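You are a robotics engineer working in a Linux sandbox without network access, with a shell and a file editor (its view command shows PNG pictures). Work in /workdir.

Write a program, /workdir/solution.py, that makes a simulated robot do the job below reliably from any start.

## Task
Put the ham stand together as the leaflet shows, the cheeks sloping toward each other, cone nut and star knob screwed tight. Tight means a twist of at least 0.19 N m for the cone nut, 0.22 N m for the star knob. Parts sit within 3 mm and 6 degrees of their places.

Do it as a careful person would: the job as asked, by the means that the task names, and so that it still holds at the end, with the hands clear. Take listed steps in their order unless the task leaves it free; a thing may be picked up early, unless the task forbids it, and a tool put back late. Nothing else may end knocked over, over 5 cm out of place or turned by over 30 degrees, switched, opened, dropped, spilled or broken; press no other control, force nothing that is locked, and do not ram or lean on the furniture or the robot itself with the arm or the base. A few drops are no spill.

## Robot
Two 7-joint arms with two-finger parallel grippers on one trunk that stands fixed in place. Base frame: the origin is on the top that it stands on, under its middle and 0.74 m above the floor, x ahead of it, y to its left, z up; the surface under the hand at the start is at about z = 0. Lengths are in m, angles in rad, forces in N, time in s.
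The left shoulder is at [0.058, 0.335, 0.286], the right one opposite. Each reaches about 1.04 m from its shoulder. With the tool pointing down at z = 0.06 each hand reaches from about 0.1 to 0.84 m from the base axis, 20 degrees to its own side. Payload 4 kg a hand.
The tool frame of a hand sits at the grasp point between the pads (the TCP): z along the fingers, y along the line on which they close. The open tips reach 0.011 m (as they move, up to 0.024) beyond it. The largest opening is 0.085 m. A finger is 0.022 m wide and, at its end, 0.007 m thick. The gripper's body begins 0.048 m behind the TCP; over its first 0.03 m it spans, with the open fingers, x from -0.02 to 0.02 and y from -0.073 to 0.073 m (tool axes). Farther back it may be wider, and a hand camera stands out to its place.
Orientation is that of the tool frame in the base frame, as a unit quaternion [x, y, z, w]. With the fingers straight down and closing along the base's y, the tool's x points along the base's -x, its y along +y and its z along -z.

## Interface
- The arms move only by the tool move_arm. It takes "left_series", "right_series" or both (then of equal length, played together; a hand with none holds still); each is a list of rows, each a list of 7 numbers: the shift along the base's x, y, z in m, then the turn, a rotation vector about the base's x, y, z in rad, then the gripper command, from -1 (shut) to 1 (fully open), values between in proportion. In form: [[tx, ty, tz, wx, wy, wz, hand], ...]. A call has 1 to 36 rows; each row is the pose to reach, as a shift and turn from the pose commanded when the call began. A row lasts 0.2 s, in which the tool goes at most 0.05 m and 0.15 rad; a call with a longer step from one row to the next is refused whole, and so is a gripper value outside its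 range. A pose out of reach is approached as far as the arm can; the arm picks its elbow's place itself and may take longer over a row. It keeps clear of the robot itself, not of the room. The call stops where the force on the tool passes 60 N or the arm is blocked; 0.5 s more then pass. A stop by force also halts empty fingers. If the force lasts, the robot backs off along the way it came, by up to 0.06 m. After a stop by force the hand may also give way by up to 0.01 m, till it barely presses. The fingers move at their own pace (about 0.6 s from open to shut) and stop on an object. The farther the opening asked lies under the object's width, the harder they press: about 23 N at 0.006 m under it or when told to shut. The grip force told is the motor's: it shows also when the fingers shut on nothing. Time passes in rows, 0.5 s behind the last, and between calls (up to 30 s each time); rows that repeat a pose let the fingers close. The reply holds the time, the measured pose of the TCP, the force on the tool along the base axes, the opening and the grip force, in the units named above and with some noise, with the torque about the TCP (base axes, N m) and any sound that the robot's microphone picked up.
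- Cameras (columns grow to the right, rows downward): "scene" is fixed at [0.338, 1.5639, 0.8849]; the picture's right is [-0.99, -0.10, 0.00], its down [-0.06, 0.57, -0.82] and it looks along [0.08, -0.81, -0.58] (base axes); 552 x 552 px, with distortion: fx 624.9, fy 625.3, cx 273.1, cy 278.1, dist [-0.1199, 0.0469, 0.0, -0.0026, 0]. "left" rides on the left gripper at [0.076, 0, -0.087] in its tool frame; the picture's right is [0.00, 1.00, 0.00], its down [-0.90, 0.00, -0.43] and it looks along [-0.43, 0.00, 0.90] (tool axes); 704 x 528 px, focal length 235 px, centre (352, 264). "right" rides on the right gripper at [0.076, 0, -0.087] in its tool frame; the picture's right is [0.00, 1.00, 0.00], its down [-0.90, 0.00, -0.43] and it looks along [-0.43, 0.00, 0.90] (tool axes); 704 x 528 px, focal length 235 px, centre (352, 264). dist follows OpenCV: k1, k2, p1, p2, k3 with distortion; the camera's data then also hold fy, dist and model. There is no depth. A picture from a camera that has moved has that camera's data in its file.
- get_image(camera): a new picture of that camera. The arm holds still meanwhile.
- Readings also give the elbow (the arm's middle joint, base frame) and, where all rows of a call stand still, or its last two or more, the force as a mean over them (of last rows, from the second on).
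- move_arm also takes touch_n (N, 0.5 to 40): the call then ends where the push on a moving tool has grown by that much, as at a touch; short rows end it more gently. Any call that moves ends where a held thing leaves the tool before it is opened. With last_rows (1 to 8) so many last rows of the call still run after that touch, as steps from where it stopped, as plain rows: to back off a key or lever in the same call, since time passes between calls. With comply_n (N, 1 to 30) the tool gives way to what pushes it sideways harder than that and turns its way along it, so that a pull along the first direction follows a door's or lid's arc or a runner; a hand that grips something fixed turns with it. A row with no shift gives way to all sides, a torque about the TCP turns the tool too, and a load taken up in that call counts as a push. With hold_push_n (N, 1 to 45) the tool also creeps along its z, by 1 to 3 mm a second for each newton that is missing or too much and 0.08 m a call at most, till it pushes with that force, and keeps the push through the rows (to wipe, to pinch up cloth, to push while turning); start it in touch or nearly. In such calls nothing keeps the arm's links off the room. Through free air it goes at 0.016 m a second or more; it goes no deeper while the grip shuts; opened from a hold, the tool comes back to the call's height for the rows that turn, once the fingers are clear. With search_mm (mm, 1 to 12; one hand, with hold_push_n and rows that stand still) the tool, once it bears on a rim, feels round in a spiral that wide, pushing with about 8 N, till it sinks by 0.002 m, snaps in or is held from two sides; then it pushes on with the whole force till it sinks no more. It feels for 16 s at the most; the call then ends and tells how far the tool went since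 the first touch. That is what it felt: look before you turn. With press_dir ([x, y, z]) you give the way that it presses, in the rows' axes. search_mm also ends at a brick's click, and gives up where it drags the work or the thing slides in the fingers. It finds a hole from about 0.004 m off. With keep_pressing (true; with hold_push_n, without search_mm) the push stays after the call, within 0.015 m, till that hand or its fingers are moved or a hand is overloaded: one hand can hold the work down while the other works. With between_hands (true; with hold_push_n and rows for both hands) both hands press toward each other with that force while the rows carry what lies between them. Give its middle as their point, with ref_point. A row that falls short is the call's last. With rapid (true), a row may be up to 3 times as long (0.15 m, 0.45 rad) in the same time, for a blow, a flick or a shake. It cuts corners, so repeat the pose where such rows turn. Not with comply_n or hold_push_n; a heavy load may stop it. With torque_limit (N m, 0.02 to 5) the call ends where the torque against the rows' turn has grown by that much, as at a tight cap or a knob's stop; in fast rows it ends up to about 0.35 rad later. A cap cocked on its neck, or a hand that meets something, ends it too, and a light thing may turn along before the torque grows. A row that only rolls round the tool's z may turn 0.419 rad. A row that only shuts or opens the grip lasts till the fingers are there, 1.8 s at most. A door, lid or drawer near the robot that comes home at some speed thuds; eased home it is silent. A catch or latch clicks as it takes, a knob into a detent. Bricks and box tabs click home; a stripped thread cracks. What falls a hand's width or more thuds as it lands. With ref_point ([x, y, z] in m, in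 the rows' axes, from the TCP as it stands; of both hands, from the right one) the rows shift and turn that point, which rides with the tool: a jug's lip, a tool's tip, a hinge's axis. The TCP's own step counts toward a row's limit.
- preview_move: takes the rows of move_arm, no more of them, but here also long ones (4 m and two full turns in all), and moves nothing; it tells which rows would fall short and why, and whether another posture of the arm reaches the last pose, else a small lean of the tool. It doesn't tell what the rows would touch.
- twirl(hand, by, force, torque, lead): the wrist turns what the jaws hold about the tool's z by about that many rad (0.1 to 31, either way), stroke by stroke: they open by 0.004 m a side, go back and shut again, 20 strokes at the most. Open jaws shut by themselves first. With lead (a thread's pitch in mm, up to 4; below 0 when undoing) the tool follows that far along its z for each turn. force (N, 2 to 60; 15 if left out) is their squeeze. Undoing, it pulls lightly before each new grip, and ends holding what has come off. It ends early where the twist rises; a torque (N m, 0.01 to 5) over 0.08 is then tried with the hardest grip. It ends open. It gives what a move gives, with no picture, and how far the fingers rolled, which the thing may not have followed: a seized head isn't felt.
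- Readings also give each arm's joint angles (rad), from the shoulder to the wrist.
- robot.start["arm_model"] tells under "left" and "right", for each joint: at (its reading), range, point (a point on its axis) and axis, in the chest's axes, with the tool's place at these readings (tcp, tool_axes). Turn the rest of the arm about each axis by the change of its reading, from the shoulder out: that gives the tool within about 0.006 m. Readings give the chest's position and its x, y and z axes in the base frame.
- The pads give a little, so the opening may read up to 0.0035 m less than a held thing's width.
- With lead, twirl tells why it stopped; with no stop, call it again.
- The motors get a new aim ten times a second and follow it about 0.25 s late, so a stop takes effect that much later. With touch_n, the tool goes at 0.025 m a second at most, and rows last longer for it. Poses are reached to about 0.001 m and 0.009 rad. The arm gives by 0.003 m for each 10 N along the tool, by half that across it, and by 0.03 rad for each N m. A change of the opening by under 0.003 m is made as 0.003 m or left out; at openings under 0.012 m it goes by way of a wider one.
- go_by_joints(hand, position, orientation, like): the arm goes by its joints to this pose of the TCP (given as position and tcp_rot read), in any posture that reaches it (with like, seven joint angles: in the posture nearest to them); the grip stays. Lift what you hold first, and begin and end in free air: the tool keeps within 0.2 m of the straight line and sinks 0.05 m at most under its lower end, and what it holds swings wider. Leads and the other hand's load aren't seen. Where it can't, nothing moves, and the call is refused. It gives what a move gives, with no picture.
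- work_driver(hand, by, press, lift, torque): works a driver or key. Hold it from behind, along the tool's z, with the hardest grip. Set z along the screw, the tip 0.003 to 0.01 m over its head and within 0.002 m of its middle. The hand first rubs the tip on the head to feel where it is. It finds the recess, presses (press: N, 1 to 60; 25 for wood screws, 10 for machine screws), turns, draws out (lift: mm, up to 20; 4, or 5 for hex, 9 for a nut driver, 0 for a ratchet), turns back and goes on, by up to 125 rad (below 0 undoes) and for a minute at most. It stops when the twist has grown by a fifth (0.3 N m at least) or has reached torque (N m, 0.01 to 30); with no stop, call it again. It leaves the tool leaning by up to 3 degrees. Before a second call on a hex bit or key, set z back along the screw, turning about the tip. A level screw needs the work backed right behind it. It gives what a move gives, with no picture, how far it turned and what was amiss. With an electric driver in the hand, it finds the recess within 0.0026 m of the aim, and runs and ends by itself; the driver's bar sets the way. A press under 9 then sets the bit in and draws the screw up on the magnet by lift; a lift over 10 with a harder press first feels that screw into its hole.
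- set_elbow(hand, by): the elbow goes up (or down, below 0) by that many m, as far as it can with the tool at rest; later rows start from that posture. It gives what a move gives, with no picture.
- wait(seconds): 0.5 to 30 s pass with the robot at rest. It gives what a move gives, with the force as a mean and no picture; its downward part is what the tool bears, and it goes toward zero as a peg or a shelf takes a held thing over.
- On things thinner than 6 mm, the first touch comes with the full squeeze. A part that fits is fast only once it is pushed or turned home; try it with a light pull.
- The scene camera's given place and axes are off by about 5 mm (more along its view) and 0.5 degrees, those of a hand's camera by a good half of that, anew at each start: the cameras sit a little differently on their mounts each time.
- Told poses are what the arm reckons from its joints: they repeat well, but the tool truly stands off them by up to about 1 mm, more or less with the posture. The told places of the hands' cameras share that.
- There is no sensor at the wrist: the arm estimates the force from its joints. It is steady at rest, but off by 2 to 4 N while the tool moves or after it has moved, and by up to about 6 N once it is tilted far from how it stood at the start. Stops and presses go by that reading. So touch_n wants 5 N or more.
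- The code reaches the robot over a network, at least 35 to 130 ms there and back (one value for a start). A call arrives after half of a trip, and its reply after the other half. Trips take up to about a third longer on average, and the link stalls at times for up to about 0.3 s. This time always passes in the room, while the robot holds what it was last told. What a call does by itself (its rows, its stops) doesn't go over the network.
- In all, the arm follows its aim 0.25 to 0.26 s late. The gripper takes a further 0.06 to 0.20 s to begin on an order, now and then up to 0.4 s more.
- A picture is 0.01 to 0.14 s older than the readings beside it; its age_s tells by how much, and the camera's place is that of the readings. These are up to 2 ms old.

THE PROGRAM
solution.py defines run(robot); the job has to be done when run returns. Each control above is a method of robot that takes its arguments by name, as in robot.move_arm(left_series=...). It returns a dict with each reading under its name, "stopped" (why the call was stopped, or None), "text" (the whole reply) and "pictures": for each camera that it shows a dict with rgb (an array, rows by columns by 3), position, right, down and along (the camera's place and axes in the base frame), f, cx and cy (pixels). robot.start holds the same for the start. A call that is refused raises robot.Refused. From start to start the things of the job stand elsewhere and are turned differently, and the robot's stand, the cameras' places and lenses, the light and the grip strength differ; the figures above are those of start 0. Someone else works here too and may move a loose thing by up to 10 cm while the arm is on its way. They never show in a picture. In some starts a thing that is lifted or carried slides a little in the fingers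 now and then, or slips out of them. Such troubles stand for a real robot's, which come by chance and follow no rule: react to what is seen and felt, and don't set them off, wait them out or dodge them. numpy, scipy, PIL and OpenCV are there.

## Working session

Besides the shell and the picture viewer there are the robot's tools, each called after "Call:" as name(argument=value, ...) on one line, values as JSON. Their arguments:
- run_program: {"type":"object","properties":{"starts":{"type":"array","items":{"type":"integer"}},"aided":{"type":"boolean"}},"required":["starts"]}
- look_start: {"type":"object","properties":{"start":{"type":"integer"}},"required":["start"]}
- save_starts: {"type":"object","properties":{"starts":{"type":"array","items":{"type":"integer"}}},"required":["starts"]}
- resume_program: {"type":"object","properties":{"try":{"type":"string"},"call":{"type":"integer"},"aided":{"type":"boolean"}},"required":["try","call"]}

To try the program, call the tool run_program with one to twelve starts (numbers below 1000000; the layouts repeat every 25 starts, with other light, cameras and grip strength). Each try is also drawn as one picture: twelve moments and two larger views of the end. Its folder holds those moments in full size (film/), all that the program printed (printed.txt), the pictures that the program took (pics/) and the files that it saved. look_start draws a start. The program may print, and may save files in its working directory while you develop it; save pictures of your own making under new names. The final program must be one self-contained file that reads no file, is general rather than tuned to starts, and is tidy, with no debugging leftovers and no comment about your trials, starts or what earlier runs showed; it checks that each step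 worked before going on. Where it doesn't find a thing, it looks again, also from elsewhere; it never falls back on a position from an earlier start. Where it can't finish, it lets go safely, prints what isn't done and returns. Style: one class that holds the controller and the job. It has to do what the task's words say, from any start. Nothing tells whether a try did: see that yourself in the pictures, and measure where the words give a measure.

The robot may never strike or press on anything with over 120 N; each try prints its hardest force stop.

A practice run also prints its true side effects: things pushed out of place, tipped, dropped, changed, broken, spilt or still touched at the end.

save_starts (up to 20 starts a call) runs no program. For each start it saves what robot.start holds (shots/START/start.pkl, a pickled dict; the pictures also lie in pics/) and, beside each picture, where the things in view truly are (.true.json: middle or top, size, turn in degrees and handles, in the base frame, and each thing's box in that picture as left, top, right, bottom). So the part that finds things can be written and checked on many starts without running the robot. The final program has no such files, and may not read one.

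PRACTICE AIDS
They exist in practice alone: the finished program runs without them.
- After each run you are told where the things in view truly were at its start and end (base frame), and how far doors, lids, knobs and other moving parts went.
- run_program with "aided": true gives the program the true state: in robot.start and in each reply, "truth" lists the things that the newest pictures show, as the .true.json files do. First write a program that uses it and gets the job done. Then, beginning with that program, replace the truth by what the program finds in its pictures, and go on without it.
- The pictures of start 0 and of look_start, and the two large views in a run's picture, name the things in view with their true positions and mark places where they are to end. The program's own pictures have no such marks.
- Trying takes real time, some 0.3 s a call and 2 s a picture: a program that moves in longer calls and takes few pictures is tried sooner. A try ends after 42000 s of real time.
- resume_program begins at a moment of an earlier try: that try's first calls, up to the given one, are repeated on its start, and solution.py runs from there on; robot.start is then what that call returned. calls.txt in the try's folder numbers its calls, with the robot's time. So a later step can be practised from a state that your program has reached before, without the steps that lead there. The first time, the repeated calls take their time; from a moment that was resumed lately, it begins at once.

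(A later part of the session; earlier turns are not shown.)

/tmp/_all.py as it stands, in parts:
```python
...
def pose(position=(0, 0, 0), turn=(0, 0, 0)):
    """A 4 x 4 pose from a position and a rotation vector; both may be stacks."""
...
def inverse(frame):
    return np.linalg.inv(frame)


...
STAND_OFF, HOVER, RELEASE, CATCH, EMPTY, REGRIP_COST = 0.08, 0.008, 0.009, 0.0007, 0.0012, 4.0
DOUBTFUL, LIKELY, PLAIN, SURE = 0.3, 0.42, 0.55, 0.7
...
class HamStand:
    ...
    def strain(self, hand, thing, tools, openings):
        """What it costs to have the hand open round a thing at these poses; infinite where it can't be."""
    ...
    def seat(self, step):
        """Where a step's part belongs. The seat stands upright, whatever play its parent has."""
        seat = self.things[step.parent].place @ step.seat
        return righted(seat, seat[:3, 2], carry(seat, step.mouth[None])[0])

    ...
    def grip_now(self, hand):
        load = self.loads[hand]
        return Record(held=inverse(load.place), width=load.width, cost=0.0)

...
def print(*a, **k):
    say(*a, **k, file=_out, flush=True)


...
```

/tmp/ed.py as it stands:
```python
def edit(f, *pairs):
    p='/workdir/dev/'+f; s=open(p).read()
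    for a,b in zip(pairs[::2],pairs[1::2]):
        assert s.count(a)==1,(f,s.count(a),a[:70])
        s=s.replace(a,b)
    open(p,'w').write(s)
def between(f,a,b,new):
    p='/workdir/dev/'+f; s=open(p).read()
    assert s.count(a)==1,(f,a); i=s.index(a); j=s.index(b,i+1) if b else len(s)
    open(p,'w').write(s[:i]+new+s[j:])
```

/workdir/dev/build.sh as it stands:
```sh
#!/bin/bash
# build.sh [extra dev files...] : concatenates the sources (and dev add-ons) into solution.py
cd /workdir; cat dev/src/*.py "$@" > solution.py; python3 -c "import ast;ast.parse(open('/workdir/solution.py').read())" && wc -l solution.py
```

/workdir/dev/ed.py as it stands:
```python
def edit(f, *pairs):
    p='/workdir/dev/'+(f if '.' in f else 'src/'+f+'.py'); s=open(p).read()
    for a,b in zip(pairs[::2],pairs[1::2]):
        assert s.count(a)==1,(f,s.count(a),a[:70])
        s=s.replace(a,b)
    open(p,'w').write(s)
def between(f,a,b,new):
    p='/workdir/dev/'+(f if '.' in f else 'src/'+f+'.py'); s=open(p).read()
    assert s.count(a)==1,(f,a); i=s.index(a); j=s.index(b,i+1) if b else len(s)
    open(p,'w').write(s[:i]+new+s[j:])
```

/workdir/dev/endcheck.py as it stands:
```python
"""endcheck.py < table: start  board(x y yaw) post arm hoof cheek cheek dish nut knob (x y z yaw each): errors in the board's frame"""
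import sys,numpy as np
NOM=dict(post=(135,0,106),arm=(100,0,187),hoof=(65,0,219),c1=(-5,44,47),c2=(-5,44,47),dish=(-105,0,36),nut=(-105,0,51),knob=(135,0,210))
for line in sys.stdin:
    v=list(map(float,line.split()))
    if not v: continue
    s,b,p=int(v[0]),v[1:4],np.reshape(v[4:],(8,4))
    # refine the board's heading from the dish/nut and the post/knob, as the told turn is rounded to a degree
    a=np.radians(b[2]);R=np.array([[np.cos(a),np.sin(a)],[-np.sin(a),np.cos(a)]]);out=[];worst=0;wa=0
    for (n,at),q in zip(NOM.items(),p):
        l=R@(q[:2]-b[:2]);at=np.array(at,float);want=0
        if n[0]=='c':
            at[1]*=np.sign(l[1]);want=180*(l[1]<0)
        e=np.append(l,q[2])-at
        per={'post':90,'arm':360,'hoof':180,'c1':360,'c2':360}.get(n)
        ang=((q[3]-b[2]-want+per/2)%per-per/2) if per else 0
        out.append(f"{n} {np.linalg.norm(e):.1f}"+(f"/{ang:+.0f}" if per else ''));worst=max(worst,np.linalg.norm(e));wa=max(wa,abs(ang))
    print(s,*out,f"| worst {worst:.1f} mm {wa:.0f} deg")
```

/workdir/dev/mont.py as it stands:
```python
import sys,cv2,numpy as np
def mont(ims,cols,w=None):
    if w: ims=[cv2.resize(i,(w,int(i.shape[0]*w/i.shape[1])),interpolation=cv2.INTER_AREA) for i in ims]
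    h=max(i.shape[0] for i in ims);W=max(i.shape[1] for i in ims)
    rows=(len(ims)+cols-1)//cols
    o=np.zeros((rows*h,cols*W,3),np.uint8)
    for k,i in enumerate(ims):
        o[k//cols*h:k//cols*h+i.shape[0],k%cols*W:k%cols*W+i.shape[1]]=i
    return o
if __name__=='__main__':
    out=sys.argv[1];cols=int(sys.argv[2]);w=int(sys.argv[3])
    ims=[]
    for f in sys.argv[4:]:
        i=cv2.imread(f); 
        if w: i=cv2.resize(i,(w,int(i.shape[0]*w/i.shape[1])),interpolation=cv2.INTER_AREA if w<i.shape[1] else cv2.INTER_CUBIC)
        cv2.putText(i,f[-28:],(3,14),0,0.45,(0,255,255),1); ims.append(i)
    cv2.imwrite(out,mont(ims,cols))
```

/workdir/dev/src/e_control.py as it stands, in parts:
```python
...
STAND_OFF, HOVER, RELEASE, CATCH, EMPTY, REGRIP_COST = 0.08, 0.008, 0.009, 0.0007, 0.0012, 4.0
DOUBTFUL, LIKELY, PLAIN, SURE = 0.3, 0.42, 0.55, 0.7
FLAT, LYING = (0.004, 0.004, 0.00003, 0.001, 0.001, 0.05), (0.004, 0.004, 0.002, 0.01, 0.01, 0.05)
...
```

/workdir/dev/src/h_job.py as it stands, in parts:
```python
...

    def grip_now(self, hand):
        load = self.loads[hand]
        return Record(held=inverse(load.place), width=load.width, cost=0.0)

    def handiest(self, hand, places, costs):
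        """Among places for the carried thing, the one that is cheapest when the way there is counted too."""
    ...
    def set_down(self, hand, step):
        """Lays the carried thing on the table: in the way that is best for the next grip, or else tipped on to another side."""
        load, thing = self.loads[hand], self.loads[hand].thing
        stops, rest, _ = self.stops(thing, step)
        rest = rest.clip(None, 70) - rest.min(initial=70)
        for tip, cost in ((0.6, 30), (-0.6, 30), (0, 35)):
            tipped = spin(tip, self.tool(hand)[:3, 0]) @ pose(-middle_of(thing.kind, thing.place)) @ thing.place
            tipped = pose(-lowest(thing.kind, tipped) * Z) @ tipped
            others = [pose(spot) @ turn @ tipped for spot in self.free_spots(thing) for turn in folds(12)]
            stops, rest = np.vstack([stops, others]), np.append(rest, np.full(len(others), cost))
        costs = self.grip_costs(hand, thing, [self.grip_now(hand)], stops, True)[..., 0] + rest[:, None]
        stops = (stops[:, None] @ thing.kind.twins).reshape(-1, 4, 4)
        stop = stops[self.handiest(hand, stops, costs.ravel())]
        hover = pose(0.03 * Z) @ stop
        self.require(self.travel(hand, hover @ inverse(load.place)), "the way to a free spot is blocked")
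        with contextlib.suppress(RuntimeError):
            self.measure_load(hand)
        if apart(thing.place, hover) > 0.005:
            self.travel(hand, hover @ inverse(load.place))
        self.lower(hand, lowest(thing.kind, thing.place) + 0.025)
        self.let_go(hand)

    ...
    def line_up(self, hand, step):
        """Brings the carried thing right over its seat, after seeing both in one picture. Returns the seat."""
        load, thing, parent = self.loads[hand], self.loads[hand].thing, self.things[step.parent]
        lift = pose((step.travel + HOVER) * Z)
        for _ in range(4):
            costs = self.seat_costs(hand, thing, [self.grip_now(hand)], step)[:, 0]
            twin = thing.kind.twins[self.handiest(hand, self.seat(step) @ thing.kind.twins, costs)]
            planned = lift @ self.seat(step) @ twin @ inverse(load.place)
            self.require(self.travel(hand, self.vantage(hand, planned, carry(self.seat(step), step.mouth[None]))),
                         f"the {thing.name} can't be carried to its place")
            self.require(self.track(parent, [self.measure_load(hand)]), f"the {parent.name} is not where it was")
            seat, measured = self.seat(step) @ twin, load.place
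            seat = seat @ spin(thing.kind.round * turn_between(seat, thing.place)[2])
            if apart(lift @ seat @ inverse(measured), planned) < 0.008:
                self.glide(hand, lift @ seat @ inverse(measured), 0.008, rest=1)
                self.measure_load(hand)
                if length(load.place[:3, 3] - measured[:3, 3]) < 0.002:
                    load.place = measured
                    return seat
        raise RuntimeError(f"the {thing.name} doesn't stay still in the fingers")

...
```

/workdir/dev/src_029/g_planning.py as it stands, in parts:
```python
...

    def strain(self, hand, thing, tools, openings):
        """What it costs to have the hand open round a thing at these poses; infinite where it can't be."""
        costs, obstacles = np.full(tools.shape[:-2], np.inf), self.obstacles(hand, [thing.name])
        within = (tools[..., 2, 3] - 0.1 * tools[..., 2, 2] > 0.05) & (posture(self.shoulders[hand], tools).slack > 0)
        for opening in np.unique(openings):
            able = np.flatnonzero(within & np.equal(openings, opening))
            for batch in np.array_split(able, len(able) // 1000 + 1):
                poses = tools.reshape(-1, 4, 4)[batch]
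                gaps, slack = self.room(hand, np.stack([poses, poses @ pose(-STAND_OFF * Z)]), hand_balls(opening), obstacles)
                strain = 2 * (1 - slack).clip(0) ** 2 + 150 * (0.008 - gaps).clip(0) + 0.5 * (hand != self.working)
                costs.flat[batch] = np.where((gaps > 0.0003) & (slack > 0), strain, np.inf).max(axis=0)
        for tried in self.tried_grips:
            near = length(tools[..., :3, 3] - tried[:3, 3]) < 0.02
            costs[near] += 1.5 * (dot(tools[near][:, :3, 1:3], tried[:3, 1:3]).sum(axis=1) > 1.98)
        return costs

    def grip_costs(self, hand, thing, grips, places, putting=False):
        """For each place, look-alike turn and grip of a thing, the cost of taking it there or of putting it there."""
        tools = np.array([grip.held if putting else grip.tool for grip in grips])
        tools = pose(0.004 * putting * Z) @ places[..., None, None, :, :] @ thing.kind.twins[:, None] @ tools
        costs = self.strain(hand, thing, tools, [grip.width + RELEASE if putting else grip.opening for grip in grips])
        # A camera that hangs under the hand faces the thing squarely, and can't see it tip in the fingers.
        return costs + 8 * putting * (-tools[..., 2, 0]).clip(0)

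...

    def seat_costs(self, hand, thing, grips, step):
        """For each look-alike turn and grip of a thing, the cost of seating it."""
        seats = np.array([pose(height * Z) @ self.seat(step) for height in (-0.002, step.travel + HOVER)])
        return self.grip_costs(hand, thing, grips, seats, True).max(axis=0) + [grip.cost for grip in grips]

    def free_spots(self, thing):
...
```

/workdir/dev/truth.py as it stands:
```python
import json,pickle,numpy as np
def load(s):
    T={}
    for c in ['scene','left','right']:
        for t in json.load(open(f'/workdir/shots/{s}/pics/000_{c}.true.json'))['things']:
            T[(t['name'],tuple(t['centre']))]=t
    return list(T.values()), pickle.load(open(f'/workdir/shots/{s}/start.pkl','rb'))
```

```bash
cd /workdir/dev; python3 - <<'E'
from ed import *
edit('g_planning','''    def strain(self, hand, thing, tools, openings):
''','''    def strain(self, hand, thing, tools, openings, least=CLEAR):
''','np.where((gaps > 0.0003) & (slack > 0)','np.where((gaps > least) & (slack > 0)',
'def grip_costs(self, hand, thing, grips, places, putting=False):','def grip_costs(self, hand, thing, grips, places, putting=False, least=CLEAR):',
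'''        costs = self.strain(hand, thing, tools, [grip.width + RELEASE if putting else grip.opening for grip in grips])
''','''        openings = [grip.width + RELEASE if putting else grip.opening for grip in grips]
        costs = self.strain(hand, thing, tools, openings, least)
''',
'''    def seat_costs(self, hand, thing, grips, step):
        """For each look-alike turn and grip of a thing, the cost of seating it."""
        seats = np.array([pose(height * Z) @ self.seat(step) for height in (-0.002, step.travel + HOVER)])
        return self.grip_costs(hand, thing, grips, seats, True).max(axis=0) + [grip.cost for grip in grips]
''','''    def passage(self, step):
        """The lowest and the highest place that a step's part passes on its way in."""
        return pose(np.outer((-0.002, step.travel + HOVER), Z)) @ self.seat(step)

    def seat_costs(self, hand, thing, grips, step):
        """For each look-alike turn and grip of a thing, the cost of seating it."""
        return self.grip_costs(hand, thing, grips, self.passage(step), True).max(axis=0) + [grip.cost for grip in grips]

    def load_costs(self, hand, places):
        """For each place and look-alike turn of the carried thing, the cost of putting it there as it is held now."""
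        load = self.loads[hand]
        grip = Record(held=inverse(load.place), width=load.width)
        return self.grip_costs(hand, load.thing, [grip], places, True, GRAZING)[..., 0]
''')
edit('h_job','''    def grip_now(self, hand):
        load = self.loads[hand]
        return Record(held=inverse(load.place), width=load.width, cost=0.0)

''','',
'self.grip_costs(hand, thing, [self.grip_now(hand)], stops, True)[..., 0] + rest[:, None]','self.load_costs(hand, stops) + rest[:, None]',
'self.seat_costs(hand, thing, [self.grip_now(hand)], step)[:, 0]','self.load_costs(hand, self.passage(step)).max(axis=0)')
edit('e_control','''DOUBTFUL, LIKELY''','''CLEAR, GRAZING = 0.0003, -0.003
DOUBTFUL, LIKELY''')
E
cat > picks.py <<'E'
"""picks.py RUN START: pictures taken just before a pick, from the pattern of calls (final build has no log)"""
import sys,glob,os
d=f'/workdir/runs/0{sys.argv[1]}_start{sys.argv[2]}'
C=[l.split() for l in open(d+'/calls.txt')];F=sorted(glob.glob(d+'/pics/*.png'),key=lambda f:int(os.path.basename(f).split('_')[0]))[3:]
G=[i for i,c in enumerate(C) if c[3]=='get_image']
assert len(G)==len(F),(len(G),len(F))
for i,f in zip(G,F):
    t=[float(c[1]) for c in C[i:i+7]];dt=[round(b-a,1) for a,b in zip(t,t[1:])]
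    if len(dt)==6 and all(c[3]=='move_arm' for c in C[i+1:i+5]) and 2.7<dt[2]<4.2 and dt[3]<2.2 and dt[1]<1.7: print(C[i][0],os.path.basename(f),dt)
E
python3 picks.py 29 207; echo; python3 picks.py 29 202
```

```text
85 107_right.png [1.6, 1.3, 3.1, 1.3, 2.4, 0.0]
139 168_right.png [1.0, 1.5, 3.0, 1.9, 2.3, 0.1]
151 181_right.png [4.6, 1.2, 3.0, 1.1, 1.8, 0.9]
180 214_right.png [1.2, 1.5, 2.9, 1.4, 2.4, 0.0]
189 223_right.png [4.3, 1.2, 2.9, 1.4, 1.6, 1.2]
208 244_right.png [1.2, 1.3, 3.0, 1.4, 2.4, 0.0]
221 259_right.png [4.5, 1.2, 2.9, 1.4, 2.2, 1.3]
241 280_right.png [1.2, 1.3, 3.0, 1.3, 2.4, 0.0]
326 374_right.png [1.0, 1.3, 3.1, 1.3, 2.4, 0.0]
377 426_right.png [1.0, 1.3, 3.1, 1.8, 2.4, 0.0]
422 473_right.png [1.2, 1.3, 3.0, 1.9, 2.3, 0.1]
476 528_right.png [1.2, 1.4, 3.0, 1.6, 1.1, 3.0]
545 599_right.png [1.2, 1.3, 3.0, 1.3, 2.4, 0.0]
551 606_right.png [2.0, 1.1, 3.0, 1.7, 2.8, 0.9]
605 661_right.png [1.2, 1.4, 2.9, 1.4, 2.3, 0.1]
611 667_right.png [2.7, 1.2, 3.0, 1.5, 2.0, 1.0]
661 718_right.png [1.4, 1.4, 3.0, 1.3, 2.4, 0.0]
716 774_right.png [1.0, 1.3, 3.0, 1.1, 2.4, 0.0]
722 780_right.png [2.0, 1.2, 2.9, 1.6, 2.2, 0.9]
786 846_right.png [1.0, 1.4, 2.9, 1.9, 2.3, 0.1]
798 858_right.png [4.3, 1.3, 3.0, 1.3, 2.4, 1.0]
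818 878_right.png [1.2, 1.4, 2.9, 1.9, 2.4, 0.0]
897 961_right.png [1.4, 1.3, 3.0, 1.5, 2.4, 0.0]

79 099_right.png [1.7, 1.3, 3.0, 1.3, 2.3, 0.1]
130 157_right.png [1.2, 1.3, 3.0, 1.3, 1.4, 2.9]
187 220_right.png [1.2, 1.3, 3.0, 1.9, 2.3, 0.1]
201 235_right.png [4.5, 1.1, 3.0, 1.3, 1.3, 3.1]
222 258_right.png [1.2, 1.4, 2.9, 1.2, 2.3, 0.1]
315 361_right.png [1.0, 1.3, 3.0, 1.3, 2.4, 0.0]
364 412_right.png [1.2, 1.4, 2.9, 1.2, 2.3, 0.1]
410 459_right.png [1.2, 1.4, 2.9, 1.4, 2.3, 0.1]
457 507_right.png [1.3, 1.4, 3.0, 1.9, 2.3, 0.1]
509 561_right.png [0.9, 1.4, 2.9, 1.9, 2.4, 0.1]
617 674_left.png [1.2, 1.3, 3.1, 1.3, 2.4, 0.0]
```

```bash
cd /workdir/runs/029_start207/pics; rm -f /workdir/v/a.png; n(){ ls *_right.png | sort -n | grep -A$2 "^$1_" | tail -1; }; python3 /workdir/dev/mont.py /workdir/v/a.png 3 520 528_right.png 599_right.png 606_right.png 661_right.png 667_right.png 718_right.png ../../029_start202/pics/157_right.png ../../029_start202/pics/220_right.png ../../029_start202/pics/258_right.png
```

```text
(no output)
```

View /workdir/v/a.png

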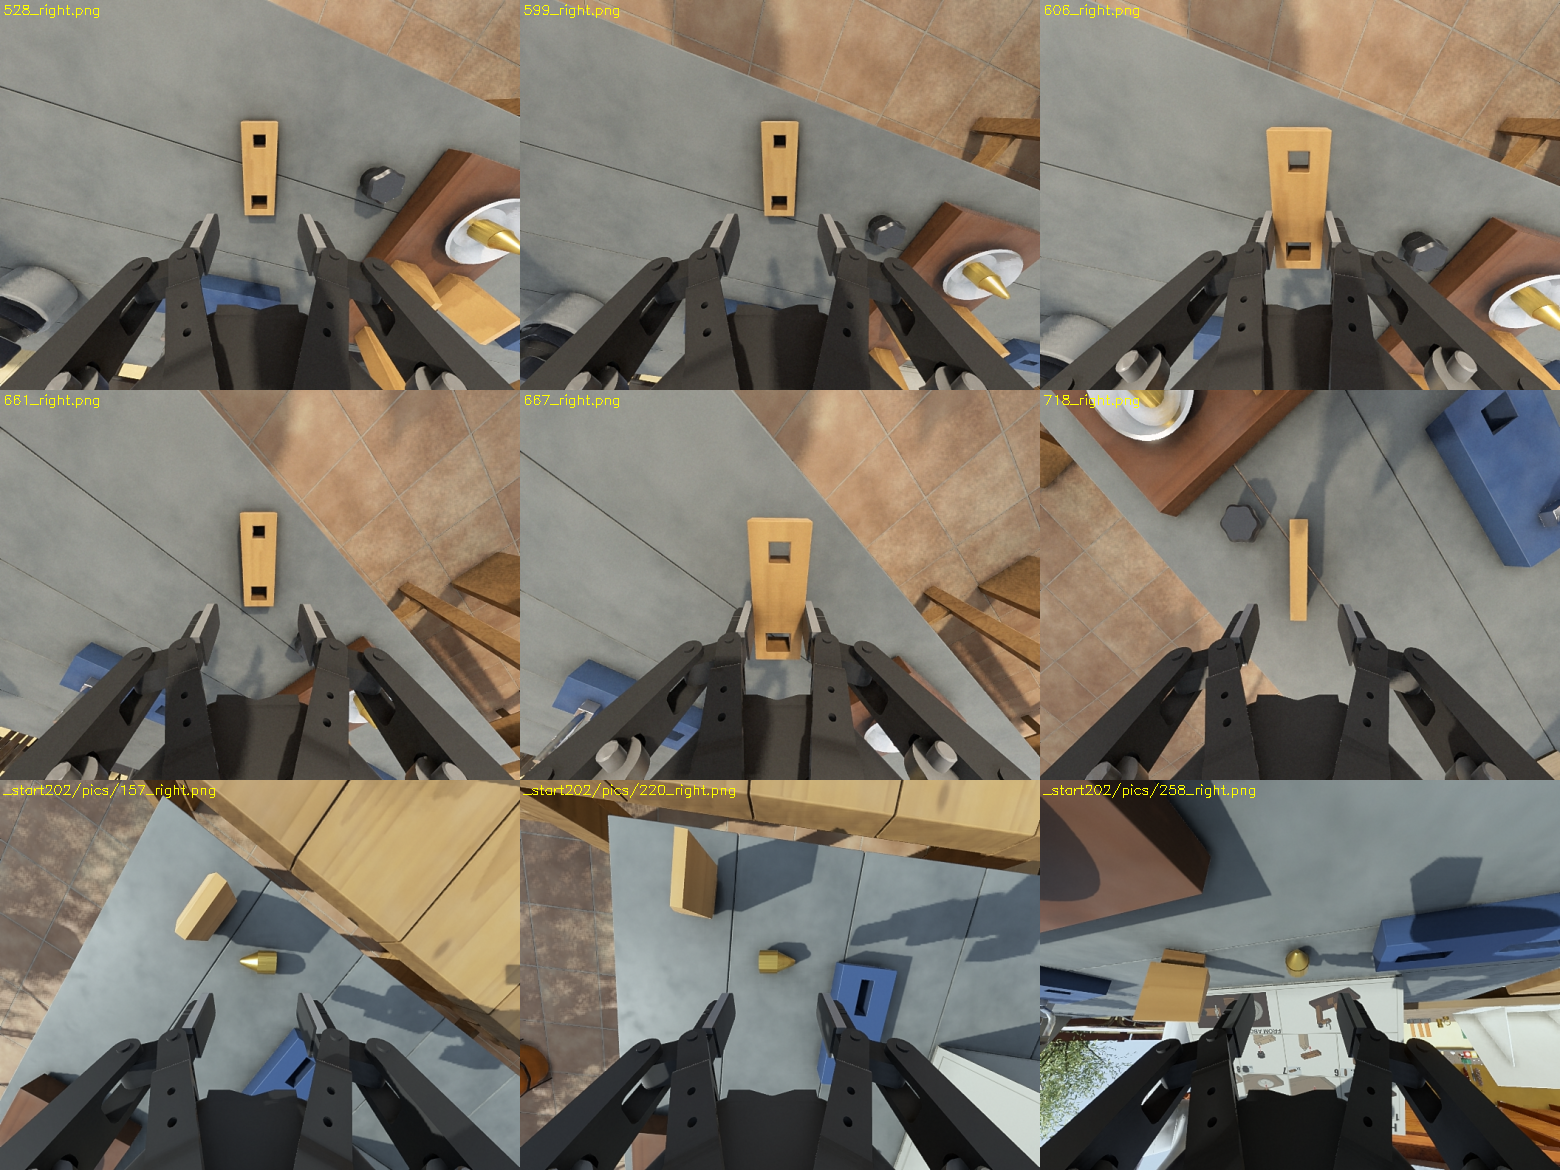

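```bash
cd /workdir/dev; (timeout 550 python3 mock.py 2 0.1 1 2>&1 | tail -3) & (timeout 550 python3 mock.py 16 2>&1 | tail -3); wait; cd ..; dev/build.sh; rm -rf dev/src_032; cp -r dev/src dev/src_032; cp solution.py dev/solution_032.py; grep -n "grip_now\|development" solution.py; awk 'length>130' solution.py | wc -l
```

```text
built 8 calls 659 troubles nut:202
219s
built 6 calls 915 troubles knob:495 knob:652 knob:811
514s
1750 solution.py
0
```

```bash
cd /workdir/dev; ls -d /tmp/mock*| tr '\n' ' '; for n in 16 2; do echo "## $n"; grep -n "TROUBLE\|Stopped\|=====" /tmp/mock$n/log.txt | cut -c1-120; done; sed -n '/===== star knob/,/TROUBLE/p' /tmp/mock16/log.txt | cut -c1-170 | head -40
```

```text
/tmp/mock0 /tmp/mock11 /tmp/mock16 /tmp/mock2 /tmp/mock24 /tmp/mock3 /tmp/mock4 /tmp/mock7 ## 16
25:===== steel dish call 27 t 0.0
48:===== cone nut call 96 t 0.0
88:===== first cheek call 197 t 0.0
107:===== second cheek call 237 t 0.0
126:===== post call 279 t 0.0
145:===== arm call 321 t 0.0
165:===== star knob call 398 t 0.0
220:!! TROUBLE 495 LookupError: the star knob was not found
313:!! TROUBLE 652 LookupError: the star knob was not found
406:!! TROUBLE 811 LookupError: the star knob was not found
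457:Stopped: the star knob could not be put in its place
## 2
33:===== steel dish call 83 t 0.0
56:===== cone nut call 152 t 0.0
75:!! TROUBLE 202 RuntimeError: the cone nut slipped out of the fingers
122:===== first cheek call 325 t 0.0
141:===== second cheek call 367 t 0.0
160:===== post call 412 t 0.0
179:===== arm call 452 t 0.0
198:===== star knob call 493 t 0.0
229:===== hoof rest call 565 t 0.0
===== star knob call 398 t 0.0
   locate star knob 398
    regain star knob merit 0.80 moved [0.1 0.1 -0.1] 2.4deg err [-0.0 0.0 -0.1] tilt 0/0 dyaw 0 #100 0.9s
    track star knob 0.65/1 moved [0.0 -0.0 -0.0] [ 0.  -0.  -0.3] err [-0.0 0.0 -0.0] tilt 0/0 dyaw 0 #101
   inspect star knob False False [-421.4 136.7 -195.5] 0.0deg
   plan star knob right cost 0.30 direct True grip [2.8 0.0 29.4] z[-0.26  0.   -0.97] w0.038 lean 15 0.2s
    track star knob 0.67/1 moved [0.2 0.0 0.0] [0. 0. 0.] err [0.1 0.1 0.0] tilt 0/0 dyaw 0 #102
    inhand star knob merit 0.64 moved [0.1 -0.1 -0.6] 10.5deg err [-0.0 0.1 0.6] tilt 10/0 dyaw 0 #103 0.5s
    inhand star knob merit 0.65 moved [-0.0 -0.0 -0.0] 0.0deg err [-0.1 0.1 0.6] tilt 0/10 dyaw 0 #104 0.5s
    track arm 0.91/1 moved [-0.0 0.1 0.3] [ 0.  -0.   0.1] err [0.0 0.0 -0.1] tilt 0/0 dyaw 0 #105
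    inhand star knob merit 0.64 moved [-0.1 -0.0 0.1] 0.2deg err [-0.1 0.1 0.4] tilt 0/10 dyaw 0 #106 0.5s
    lower False [-2.2 -6.7 -5.0] F[0. 0. 0.]
    lower False [0.0 -0.0 -5.0] F[0. 0. 0.]
   locate star knob 430
    regain star knob merit 0.05 moved [-0.6 0.8 -2.3] 0.2deg err [-0.7 0.9 188.6] tilt 0/0 dyaw 0 <<<BAD #107 0.8s
    seek star knob v2 r0.12 merit 0.13 err [-7.1 5.9 199.2] tilt 73/0 dyaw 0 <<<BAD #108 0.7s
    regain star knob merit 0.06 moved [0.9 0.2 -7.9] 2.0deg err [0.8 0.3 183.0] tilt 2/0 dyaw 0 <<<BAD #109 0.5s
    seek star knob v2 r0.12 tumbled merit 0.22 err [-0.5 -2.7 167.3] tilt 101/0 dyaw 0 <<<BAD #110 0.6s
    regain star knob merit 0.05 moved [0.3 0.6 -4.5] 0.2deg err [0.2 0.8 186.3] tilt 0/0 dyaw 0 <<<BAD #111 0.9s
    seek star knob v3 r0.19 merit 0.20 err [-84.1 -130.8 32.9] tilt 90/0 dyaw 0 <<<BAD #112 0.9s
    regain star knob merit 0.05 moved [-0.2 1.1 -4.4] 2.2deg err [-0.3 1.2 186.5] tilt 2/0 dyaw 0 <<<BAD #113 0.9s
    seek star knob v3 r0.19 tumbled merit 0.22 err [-80.3 -136.1 35.4] tilt 30/0 dyaw 0 <<<BAD #114 1.2s
    regain star knob merit 0.05 moved [2.3 -0.4 -1.6] 0.1deg err [2.2 -0.3 189.3] tilt 0/0 dyaw 0 <<<BAD #115 1.4s
    seek star knob v4 r0.26 merit 0.20 err [-66.3 -123.3 28.1] tilt 180/0 dyaw 0 <<<BAD #116 1.8s
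    regain star knob merit 0.05 moved [-0.1 1.0 -2.6] 5.1deg err [-0.2 1.2 188.3] tilt 5/0 dyaw 0 <<<BAD #117 1.0s
    seek star knob v4 r0.26 tumbled merit 0.26 err [-125.9 -51.2 18.7] tilt 113/0 dyaw 0 <<<BAD #118 1.7s
    regain star knob merit 0.05 moved [2.5 -0.2 -1.8] 1.0deg err [2.4 -0.0 189.1] tilt 0/0 dyaw 0 <<<BAD #119 1.5s
    seek star knob v5 r0.33 merit 0.24 err [-174.6 -159.0 27.6] tilt 180/0 dyaw 0 <<<BAD #120 2.1s
    regain star knob merit 0.05 moved [2.4 -0.6 -1.8] 1.1deg err [2.3 -0.4 189.0] tilt 1/0 dyaw 0 <<<BAD #121 1.3s
    seek star knob v5 r0.33 tumbled merit 0.25 err [-7.0 -1.9 44.8] tilt 93/0 dyaw 0 <<<BAD #122 2.2s
    regain star knob merit 0.05 moved [2.5 -0.2 -1.8] 1.0deg err [2.4 -0.0 189.1] tilt 0/0 dyaw 0 <<<BAD #123 1.8s
    seek star knob v6 r0.40 merit 0.23 err [-73.3 -141.3 32.3] tilt 74/0 dyaw 0 <<<BAD #124 2.4s
    regain star knob merit 0.05 moved [2.4 -0.6 -1.8] 1.1deg err [2.3 -0.4 189.0] tilt 1/0 dyaw 0 <<<BAD #125 1.3s
    seek star knob v6 r0.40 tumbled merit 0.26 err [-208.9 -160.5 12.7] tilt 20/0 dyaw 0 <<<BAD #126 2.3s
    regain star knob merit 0.05 moved [2.5 -0.2 -1.8] 1.0deg err [2.4 -0.0 189.1] tilt 0/0 dyaw 0 <<<BAD #127 1.2s
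    seek star knob v7 r0.47 merit 0.20 err [-71.8 -142.3 33.0] tilt 90/0 dyaw 0 <<<BAD #128 2.5s
    regain star knob merit 0.05 moved [2.4 -0.6 -1.8] 1.1deg err [2.3 -0.4 189.0] tilt 1/0 dyaw 0 <<<BAD #129 1.0s
    seek star knob v7 r0.47 tumbled merit 0.35 err [-62.4 -133.6 35.7] tilt 99/0 dyaw 0 <<<BAD #130 2.4s
    regain star knob merit 0.04 moved [2.4 0.1 -1.6] 1.2deg err [2.3 0.3 189.3] tilt 0/0 dyaw 0 <<<BAD #131 2.1s
    seek star knob v9 r0.54 merit 0.22 err [-175.0 -158.4 26.9] tilt 180/0 dyaw 0 <<<BAD #132 2.7s
```

Call:
run_program(starts=[212,213,214,215,216,217,218,219,220,221,222,223])

```text
start 212: the program ran to its end; ended at 1556 s after 652 calls; force stops 0; side effects: none; picture: runs/032_start212/film.png
truly, at the start (base frame, m): ham stand board middle [0.505, -0.326, 0.02], turned 133.0 degrees; stand post middle [0.32, 0.096, 0.1], turned 45.0 degrees; stand arm middle [0.661, -0.257, 0.009], turned -168.0 degrees; hoof rest middle [0.199, -0.081, 0.049], turned 161.0 degrees; side cheek middle [0.819, -0.545, 0.039], turned 99.0 degrees; side cheek middle [0.399, -0.423, 0.039], turned -63.0 degrees; steel dish middle [0.775, -0.454, 0.008], turned 129.0 degrees; cone nut middle [0.502, -0.603, 0.014], turned 45.0 degrees; star knob middle [0.385, -0.008, 0.014], turned -102.0 degrees; parts block middle [0.251, -0.099, 0.013], turned 161.0 degrees; leaflet middle [0.257, -0.567, 0.133], turned 135.0 degrees; cheek holder middle [0.686, -0.615, 0.013], turned 135.0 degrees
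truly, at the end (base frame, m): ham stand board middle [0.505, -0.325, 0.02], turned 133.0 degrees; stand post middle [0.412, -0.227, 0.106], turned 44.0 degrees; stand arm middle [0.436, -0.254, 0.187], turned 132.0 degrees; hoof rest middle [0.459, -0.28, 0.219], turned 131.0 degrees; side cheek middle [0.476, -0.359, 0.047], turned 133.0 degrees; side cheek middle [0.54, -0.299, 0.047], turned -47.0 degrees; steel dish middle [0.577, -0.402, 0.036], turned 109.0 degrees; cone nut middle [0.577, -0.402, 0.051], turned -93.0 degrees; star knob middle [0.413, -0.228, 0.21], turned 175.0 degrees; leaflet middle [0.257, -0.567, 0.133], turned 135.0 degrees
star knob: the star knob slipped out of the fingers; trying again
The ham stand is put together.

start 213: the program ran to its end; ended at 1991 s after 919 calls; force stops 0; side effects: none; picture: runs/032_start213/film.png
truly, at the start (base frame, m): ham stand board middle [0.564, -0.358, 0.02], turned -145.0 degrees; stand post middle [0.265, 0.001, 0.1], turned 95.0 degrees; stand arm middle [0.393, -0.069, 0.009], turned 102.0 degrees; hoof rest middle [0.183, -0.115, 0.049], turned 117.0 degrees; side cheek middle [0.817, -0.557, 0.039], turned -98.0 degrees; side cheek middle [0.588, -0.673, 0.039], turned -92.0 degrees; steel dish middle [0.725, -0.488, 0.008], turned 133.0 degrees; cone nut middle [0.698, -0.718, 0.014], turned 148.0 degrees; star knob middle [0.51, -0.157, 0.014], turned -3.0 degrees; leaflet middle [0.275, -0.557, 0.133], turned 134.0 degrees; parts block middle [0.209, -0.164, 0.013], turned 117.0 degrees; cheek holder middle [0.686, -0.615, 0.013], turned 135.0 degrees
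truly, at the end (base frame, m): ham stand board middle [0.563, -0.358, 0.02], turned -145.0 degrees; stand post middle [0.453, -0.436, 0.106], turned 35.0 degrees; stand arm middle [0.482, -0.416, 0.187], turned -146.0 degrees; hoof rest middle [0.511, -0.397, 0.219], turned 34.0 degrees; side cheek middle [0.542, -0.319, 0.047], turned 35.0 degrees; side cheek middle [0.593, -0.391, 0.047], turned -145.0 degrees; steel dish middle [0.649, -0.297, 0.036], turned 160.0 degrees; cone nut middle [0.649, -0.298, 0.051], turned 85.0 degrees; star knob middle [0.453, -0.436, 0.21], turned -39.0 degrees; leaflet middle [0.275, -0.557, 0.133], turned 134.0 degrees
cone nut: the cone nut slipped out of the fingers; trying again
first cheek: the first cheek slipped out of the fingers; trying again
first cheek: the first cheek slipped out of the fingers; trying again
hoof rest: the hoof rest can't be made out in the fingers; trying again
The ham stand is put together.

start 214: the program ran to its end; ended at 1618 s after 650 calls; force stops 0; side effects: none; picture: runs/032_start214/film.png
truly, at the start (base frame, m): ham stand board middle [0.525, -0.357, 0.02], turned -147.0 degrees; stand post middle [0.371, -0.203, 0.1], turned -65.0 degrees; stand arm middle [0.39, -0.026, 0.009], turned -54.0 degrees; hoof rest middle [0.223, -0.21, 0.049], turned 121.0 degrees; side cheek middle [0.897, -0.485, 0.039], turned -18.0 degrees; side cheek middle [0.869, -0.594, 0.039], turned -172.0 degrees; steel dish middle [0.707, -0.498, 0.008], turned 136.0 degrees; cone nut middle [0.608, -0.744, 0.014], turned 164.0 degrees; star knob middle [0.269, -0.044, 0.014], turned -151.0 degrees; leaflet middle [0.257, -0.549, 0.133], turned 137.0 degrees; parts block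 middle [0.252, -0.257, 0.013], turned 121.0 degrees
truly, at the end (base frame, m): ham stand board middle [0.525, -0.358, 0.02], turned -147.0 degrees; stand post middle [0.412, -0.432, 0.106], turned -57.0 degrees; stand arm middle [0.442, -0.413, 0.187], turned -148.0 degrees; hoof rest middle [0.471, -0.395, 0.219], turned 32.0 degrees; side cheek middle [0.506, -0.318, 0.047], turned 33.0 degrees; side cheek middle [0.554, -0.392, 0.047], turned -147.0 degrees; steel dish middle [0.614, -0.301, 0.036], turned 129.0 degrees; cone nut middle [0.613, -0.301, 0.051], turned 100.0 degrees; star knob middle [0.412, -0.432, 0.21], turned 138.0 degrees; leaflet middle [0.257, -0.549, 0.133], turned 137.0 degrees
steel dish: the grip missed the steel dish; trying again
The ham stand is put together.

start 215: the program ran to its end; ended at 2148 s after 923 calls; force stops 0; side effects: none; picture: runs/032_start215/film.png
truly, at the start (base frame, m): ham stand board middle [0.553, -0.29, 0.02], turned 137.0 degrees; stand post middle [0.355, -0.299, 0.1], turned 112.0 degrees; stand arm middle [0.253, 0.121, 0.009], turned 132.0 degrees; hoof rest middle [0.186, -0.102, 0.049], turned 127.0 degrees; side cheek middle [0.799, -0.678, 0.039], turned 35.0 degrees; side cheek middle [0.813, -0.516, 0.039], turned -87.0 degrees; steel dish middle [0.511, -0.476, 0.008], turned -127.0 degrees; cone nut middle [0.656, -0.613, 0.014], turned 30.0 degrees; star knob middle [0.558, -0.087, 0.014], turned 149.0 degrees; leaflet middle [0.288, -0.51, 0.133], turned 132.0 degrees; parts block middle [0.22, -0.145, 0.013], turned 127.0 degrees
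truly, at the end (base frame, m): ham stand board middle [0.553, -0.29, 0.02], turned 137.0 degrees; stand post middle [0.454, -0.197, 0.106], turned 137.0 degrees; stand arm middle [0.48, -0.221, 0.187], turned 137.0 degrees; hoof rest middle [0.506, -0.244, 0.219], turned 137.0 degrees; side cheek middle [0.527, -0.325, 0.047], turned 136.0 degrees; side cheek middle [0.587, -0.261, 0.047], turned -43.0 degrees; steel dish middle [0.63, -0.361, 0.036], turned -108.0 degrees; cone nut middle [0.63, -0.362, 0.051], turned -172.0 degrees; star knob middle [0.454, -0.197, 0.21], turned 124.0 degrees; leaflet middle [0.288, -0.512, 0.133], turned 132.0 degrees
steel dish: it found no way there; nothing moved; trying again
cone nut: the way to the cone nut is blocked; trying again
second cheek: the way to a free spot is blocked; trying again
second cheek: no hand can get at the second cheek; trying again
second cheek: no hand can get at the second cheek; trying again
second cheek: the way to a free spot is blocked; trying again
arm: the grip missed the arm; trying again
The ham stand is put together.

start 216: the program ran to its end; ended at 1653 s after 727 calls; force stops 0; side effects: none; picture: runs/032_start216/film.png
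truly, at the start (base frame, m): ham stand board middle [0.505, -0.13, 0.02], turned 42.0 degrees; stand post middle [0.111, -0.161, 0.1], turned -92.0 degrees; stand arm middle [0.277, 0.221, 0.009], turned -107.0 degrees; hoof rest middle [0.26, -0.011, 0.049], turned 156.0 degrees; side cheek middle [0.517, -0.344, 0.039], turned 172.0 degrees; side cheek middle [0.817, -0.497, 0.039], turned 56.0 degrees; steel dish middle [0.702, -0.272, 0.008], turned 167.0 degrees; cone nut middle [0.816, -0.351, 0.014], turned 12.0 degrees; star knob middle [0.184, 0.097, 0.014], turned -120.0 degrees; leaflet middle [0.362, -0.509, 0.133], turned 144.0 degrees; parts block middle [0.311, -0.033, 0.013], turned 156.0 degrees; cheek holder middle [0.686, -0.474, 0.013], turned 135.0 degrees
truly, at the end (base frame, m): ham stand board middle [0.506, -0.13, 0.02], turned 42.0 degrees; stand post middle [0.606, -0.038, 0.106], turned 42.0 degrees; stand arm middle [0.579, -0.061, 0.187], turned 42.0 degrees; hoof rest middle [0.554, -0.085, 0.219], turned 41.0 degrees; side cheek middle [0.473, -0.101, 0.047], turned 42.0 degrees; side cheek middle [0.532, -0.166, 0.047], turned -138.0 degrees; steel dish middle [0.428, -0.201, 0.036], turned 135.0 degrees; cone nut middle [0.428, -0.201, 0.051], turned -151.0 degrees; star knob middle [0.605, -0.038, 0.21], turned -166.0 degrees
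cone nut: the cone nut slipped out of the fingers; trying again
The ham stand is put together.

start 217: the program ran to its end; ended at 2252 s after 1014 calls; force stops 0; side effects: none; picture: runs/032_start217/film.png
truly, at the start (base frame, m): ham stand board middle [0.606, -0.302, 0.02], turned 150.0 degrees; stand post middle [0.342, -0.39, 0.1], turned 32.0 degrees; stand arm middle [0.32, -0.051, 0.009], turned -45.0 degrees; hoof rest middle [0.157, -0.132, 0.049], turned 101.0 degrees; side cheek middle [0.56, -0.682, 0.039], turned 40.0 degrees; side cheek middle [0.522, -0.48, 0.039], turned 43.0 degrees; steel dish middle [0.862, -0.466, 0.008], turned -47.0 degrees; cone nut middle [0.467, -0.53, 0.014], turned -135.0 degrees; star knob middle [0.255, 0.062, 0.014], turned 11.0 degrees; leaflet middle [0.286, -0.576, 0.133], turned 128.0 degrees; cheek holder middle [0.686, -0.615, 0.013], turned 135.0 degrees; parts block middle [0.168, -0.186, 0.013], turned 101.0 degrees
truly, at the end (base frame, m): ham stand board middle [0.606, -0.301, 0.02], turned 150.0 degrees; stand post middle [0.489, -0.233, 0.106], turned -30.0 degrees; stand arm middle [0.519, -0.251, 0.187], turned 149.0 degrees; hoof rest middle [0.549, -0.268, 0.219], turned -31.0 degrees; side cheek middle [0.588, -0.341, 0.047], turned 150.0 degrees; side cheek middle [0.633, -0.265, 0.047], turned -31.0 degrees; steel dish middle [0.697, -0.354, 0.036], turned -43.0 degrees; cone nut middle [0.697, -0.354, 0.051], turned 102.0 degrees; star knob middle [0.489, -0.233, 0.21], turned -165.0 degrees; leaflet middle [0.286, -0.576, 0.133], turned 128.0 degrees
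star knob: the star knob slipped out of the fingers; trying again
star knob: the star knob slipped out of the fingers; trying again
hoof rest: the hoof rest slipped out of the fingers; trying again
hoof rest: the hoof rest has slid down and hangs by a thinner part; trying again
The ham stand is put together.

start 218: the program ran to its end; ended at 1600 s after 683 calls; force stops 0; side effects: none; picture: runs/032_start218/film.png
truly, at the start (base frame, m): ham stand board middle [0.553, -0.212, 0.02], turned 135.0 degrees; stand post middle [0.358, -0.276, 0.1], turned -112.0 degrees; stand arm middle [0.384, 0.015, 0.009], turned 32.0 degrees; hoof rest middle [0.146, -0.04, 0.049], turned 138.0 degrees; side cheek middle [0.684, -0.129, 0.039], turned 161.0 degrees; side cheek middle [0.681, -0.598, 0.039], turned 116.0 degrees; steel dish middle [0.819, -0.387, 0.008], turned -38.0 degrees; cone nut middle [0.645, -0.658, 0.014], turned -94.0 degrees; star knob middle [0.278, -0.031, 0.014], turned 45.0 degrees; leaflet middle [0.38, -0.515, 0.133], turned 133.0 degrees; cheek holder middle [0.686, -0.474, 0.013], turned 135.0 degrees
truly, at the end (base frame, m): ham stand board middle [0.553, -0.212, 0.02], turned 135.0 degrees; stand post middle [0.458, -0.115, 0.106], turned -45.0 degrees; stand arm middle [0.482, -0.141, 0.187], turned 134.0 degrees; hoof rest middle [0.507, -0.166, 0.219], turned 136.0 degrees; side cheek middle [0.587, -0.184, 0.047], turned -46.0 degrees; side cheek middle [0.525, -0.246, 0.047], turned 134.0 degrees; steel dish middle [0.626, -0.287, 0.036], turned -56.0 degrees; cone nut middle [0.626, -0.287, 0.051], turned 74.0 degrees; star knob middle [0.458, -0.115, 0.21], turned -14.0 degrees
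cone nut: the cone nut slipped out of the fingers; trying again
hoof rest: the hoof rest has slid down and hangs by a thinner part; trying again
The ham stand is put together.

start 219: the program ran to its end; ended at 1925 s after 886 calls; force stops 0; side effects: none; picture: runs/032_start219/film.png
truly, at the start (base frame, m): ham stand board middle [0.445, -0.272, 0.02], turned 30.0 degrees; stand post middle [0.243, -0.046, 0.1], turned -44.0 degrees; stand arm middle [0.168, 0.108, 0.009], turned -113.0 degrees; hoof rest middle [0.157, -0.1, 0.049], turned 110.0 degrees; side cheek middle [0.472, -0.524, 0.039], turned 19.0 degrees; side cheek middle [0.75, -0.514, 0.039], turned -4.0 degrees; steel dish middle [0.865, -0.466, 0.008], turned 45.0 degrees; cone nut middle [0.664, -0.436, 0.014], turned -160.0 degrees; star knob middle [0.401, -0.05, 0.014], turned 97.0 degrees; cheek holder middle [0.651, -0.58, 0.013], turned 135.0 degrees; leaflet middle [0.261, -0.561, 0.133], turned 136.0 degrees; parts block middle [0.176, -0.152, 0.013], turned 110.0 degrees
truly, at the end (base frame, m): ham stand board middle [0.444, -0.273, 0.02], turned 29.0 degrees; stand post middle [0.562, -0.206, 0.106], turned -61.0 degrees; stand arm middle [0.531, -0.223, 0.187], turned 28.0 degrees; hoof rest middle [0.5, -0.239, 0.219], turned 28.0 degrees; side cheek middle [0.461, -0.314, 0.047], turned -150.0 degrees; side cheek middle [0.418, -0.237, 0.047], turned 30.0 degrees; steel dish middle [0.352, -0.324, 0.036], turned -58.0 degrees; cone nut middle [0.353, -0.325, 0.051], turned 34.0 degrees; star knob middle [0.562, -0.207, 0.21], turned 71.0 degrees; leaflet middle [0.261, -0.561, 0.133], turned 136.0 degrees
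cone nut: the cone nut slipped out of the fingers; trying again
cone nut: there is no way to put the cone nut there; trying again
second cheek: the second cheek slipped out of the fingers; trying again
hoof rest: the hoof rest slipped out of the fingers; trying again
The ham stand is put together.

start 220: the program ran to its end; ended at 1631 s after 744 calls; force stops 0; side effects: none; picture: runs/032_start220/film.png
truly, at the start (base frame, m): ham stand board middle [0.57, -0.372, 0.02], turned 56.0 degrees; stand post middle [0.346, -0.369, 0.1], turned 3.0 degrees; stand arm middle [0.506, -0.135, 0.009], turned 10.0 degrees; hoof rest middle [0.177, -0.116, 0.049], turned 134.0 degrees; side cheek middle [0.674, -0.486, 0.039], turned 48.0 degrees; side cheek middle [0.589, -0.652, 0.039], turned 51.0 degrees; steel dish middle [0.794, -0.45, 0.008], turned -74.0 degrees; cone nut middle [0.904, -0.483, 0.014], turned -59.0 degrees; star knob middle [0.385, -0.276, 0.014], turned 140.0 degrees; leaflet middle [0.263, -0.543, 0.133], turned 131.0 degrees; parts block middle [0.216, -0.155, 0.013], turned 134.0 degrees
truly, at the end (base frame, m): ham stand board middle [0.569, -0.372, 0.02], turned 56.0 degrees; stand post middle [0.646, -0.261, 0.106], turned 56.0 degrees; stand arm middle [0.626, -0.29, 0.187], turned 55.0 degrees; hoof rest middle [0.606, -0.319, 0.219], turned 55.0 degrees; side cheek middle [0.603, -0.401, 0.047], turned -125.0 degrees; side cheek middle [0.53, -0.351, 0.047], turned 55.0 degrees; steel dish middle [0.51, -0.459, 0.036], turned -40.0 degrees; cone nut middle [0.51, -0.459, 0.051], turned 29.0 degrees; star knob middle [0.646, -0.261, 0.21], turned 153.0 degrees; leaflet middle [0.263, -0.543,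 0.133], turned 131.0 degrees
cone nut: the cone nut doesn't stay still in the fingers; trying again
The ham stand is put together.

start 221: the program ran to its end; ended at 1428 s after 602 calls; force stops 0; side effects: none; picture: runs/032_start221/film.png
truly, at the start (base frame, m): ham stand board middle [0.51, -0.264, 0.02], turned -151.0 degrees; stand post middle [0.287, -0.248, 0.1], turned 151.0 degrees; stand arm middle [0.218, 0.08, 0.009], turned 60.0 degrees; hoof rest middle [0.27, -0.057, 0.049], turned 118.0 degrees; side cheek middle [0.555, -0.469, 0.039], turned -169.0 degrees; side cheek middle [0.775, -0.711, 0.039], turned -103.0 degrees; steel dish middle [0.75, -0.442, 0.008], turned -60.0 degrees; cone nut middle [0.613, -0.588, 0.014], turned 165.0 degrees; star knob middle [0.405, -0.041, 0.014], turned -37.0 degrees; leaflet middle [0.328, -0.537, 0.133], turned 131.0 degrees; parts block middle [0.296, -0.105, 0.013], turned 118.0 degrees; cheek holder middle [0.721, -0.58, 0.013], turned 135.0 degrees
truly, at the end (base frame, m): ham stand board middle [0.51, -0.265, 0.02], turned -151.0 degrees; stand post middle [0.392, -0.33, 0.106], turned 29.0 degrees; stand arm middle [0.423, -0.314, 0.187], turned -152.0 degrees; hoof rest middle [0.454, -0.298, 0.219], turned 28.0 degrees; side cheek middle [0.494, -0.224, 0.047], turned 29.0 degrees; side cheek middle [0.536, -0.301, 0.047], turned -151.0 degrees; steel dish middle [0.602, -0.214, 0.036], turned -44.0 degrees; cone nut middle [0.602, -0.214, 0.051], turned -71.0 degrees; star knob middle [0.392, -0.33, 0.21], turned -111.0 degrees; leaflet middle [0.328, -0.537, 0.133], turned 131.0 degrees
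The ham stand is put together.

start 222: the program ran to its end; ended at 1471 s after 592 calls; force stops 0; side effects: none; picture: runs/032_start222/film.png
truly, at the start (base frame, m): ham stand board middle [0.521, -0.336, 0.02], turned 46.0 degrees; stand post middle [0.233, -0.069, 0.1], turned -43.0 degrees; stand arm middle [0.345, -0.133, 0.009], turned -45.0 degrees; hoof rest middle [0.238, -0.174, 0.049], turned 139.0 degrees; side cheek middle [0.598, -0.596, 0.039], turned 10.0 degrees; side cheek middle [0.81, -0.636, 0.039], turned 122.0 degrees; steel dish middle [0.769, -0.505, 0.008], turned 55.0 degrees; cone nut middle [0.923, -0.586, 0.014], turned -11.0 degrees; star knob middle [0.298, 0.039, 0.014], turned -60.0 degrees; parts block middle [0.279, -0.21, 0.013], turned 139.0 degrees; leaflet middle [0.236, -0.541, 0.133], turned 136.0 degrees; cheek holder middle [0.721, -0.651, 0.013], turned 135.0 degrees
truly, at the end (base frame, m): ham stand board middle [0.52, -0.335, 0.02], turned 45.0 degrees; stand post middle [0.616, -0.239, 0.106], turned -45.0 degrees; stand arm middle [0.59, -0.263, 0.187], turned 43.0 degrees; hoof rest middle [0.565, -0.287, 0.219], turned 43.0 degrees; side cheek middle [0.485, -0.307, 0.047], turned 45.0 degrees; side cheek middle [0.547, -0.369, 0.047], turned -135.0 degrees; steel dish middle [0.445, -0.409, 0.036], turned 8.0 degrees; cone nut middle [0.445, -0.409, 0.051], turned 55.0 degrees; star knob middle [0.615, -0.239, 0.21], turned -157.0 degrees; leaflet middle [0.236, -0.541, 0.133], turned 136.0 degrees
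The ham stand is put together.

start 223: the program ran to its end; ended at 1516 s after 632 calls; force stops 0; side effects: none; picture: runs/032_start223/film.png
truly, at the start (base frame, m): ham stand board middle [0.514, -0.329, 0.02], turned 137.0 degrees; stand post middle [0.588, -0.195, 0.1], turned -123.0 degrees; stand arm middle [0.372, -0.027, 0.009], turned 34.0 degrees; hoof rest middle [0.17, -0.155, 0.049], turned 164.0 degrees; side cheek middle [0.827, -0.663, 0.039], turned 163.0 degrees; side cheek middle [0.539, -0.558, 0.039], turned -32.0 degrees; steel dish middle [0.781, -0.439, 0.008], turned 17.0 degrees; cone nut middle [0.714, -0.519, 0.014], turned -20.0 degrees; star knob middle [0.215, 0.005, 0.014], turned -129.0 degrees; leaflet middle [0.35, -0.608, 0.133], turned 139.0 degrees; parts block middle [0.223, -0.171, 0.013], turned 164.0 degrees; cheek holder middle [0.686, -0.615, 0.013], turned 135.0 degrees
truly, at the end (base frame, m): ham stand board middle [0.514, -0.329, 0.02], turned 137.0 degrees; stand post middle [0.415, -0.236, 0.106], turned -133.0 degrees; stand arm middle [0.44, -0.26, 0.187], turned 136.0 degrees; hoof rest middle [0.465, -0.284, 0.219], turned 135.0 degrees; side cheek middle [0.487, -0.364, 0.047], turned 137.0 degrees; side cheek middle [0.547, -0.3, 0.047], turned -43.0 degrees; steel dish middle [0.591, -0.4, 0.036], turned 179.0 degrees; cone nut middle [0.59, -0.401, 0.051], turned 106.0 degrees; star knob middle [0.415, -0.236, 0.21], turned 177.0 degrees; leaflet middle [0.35, -0.608, 0.133], turned 139.0 degrees
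The ham stand is put together.
```

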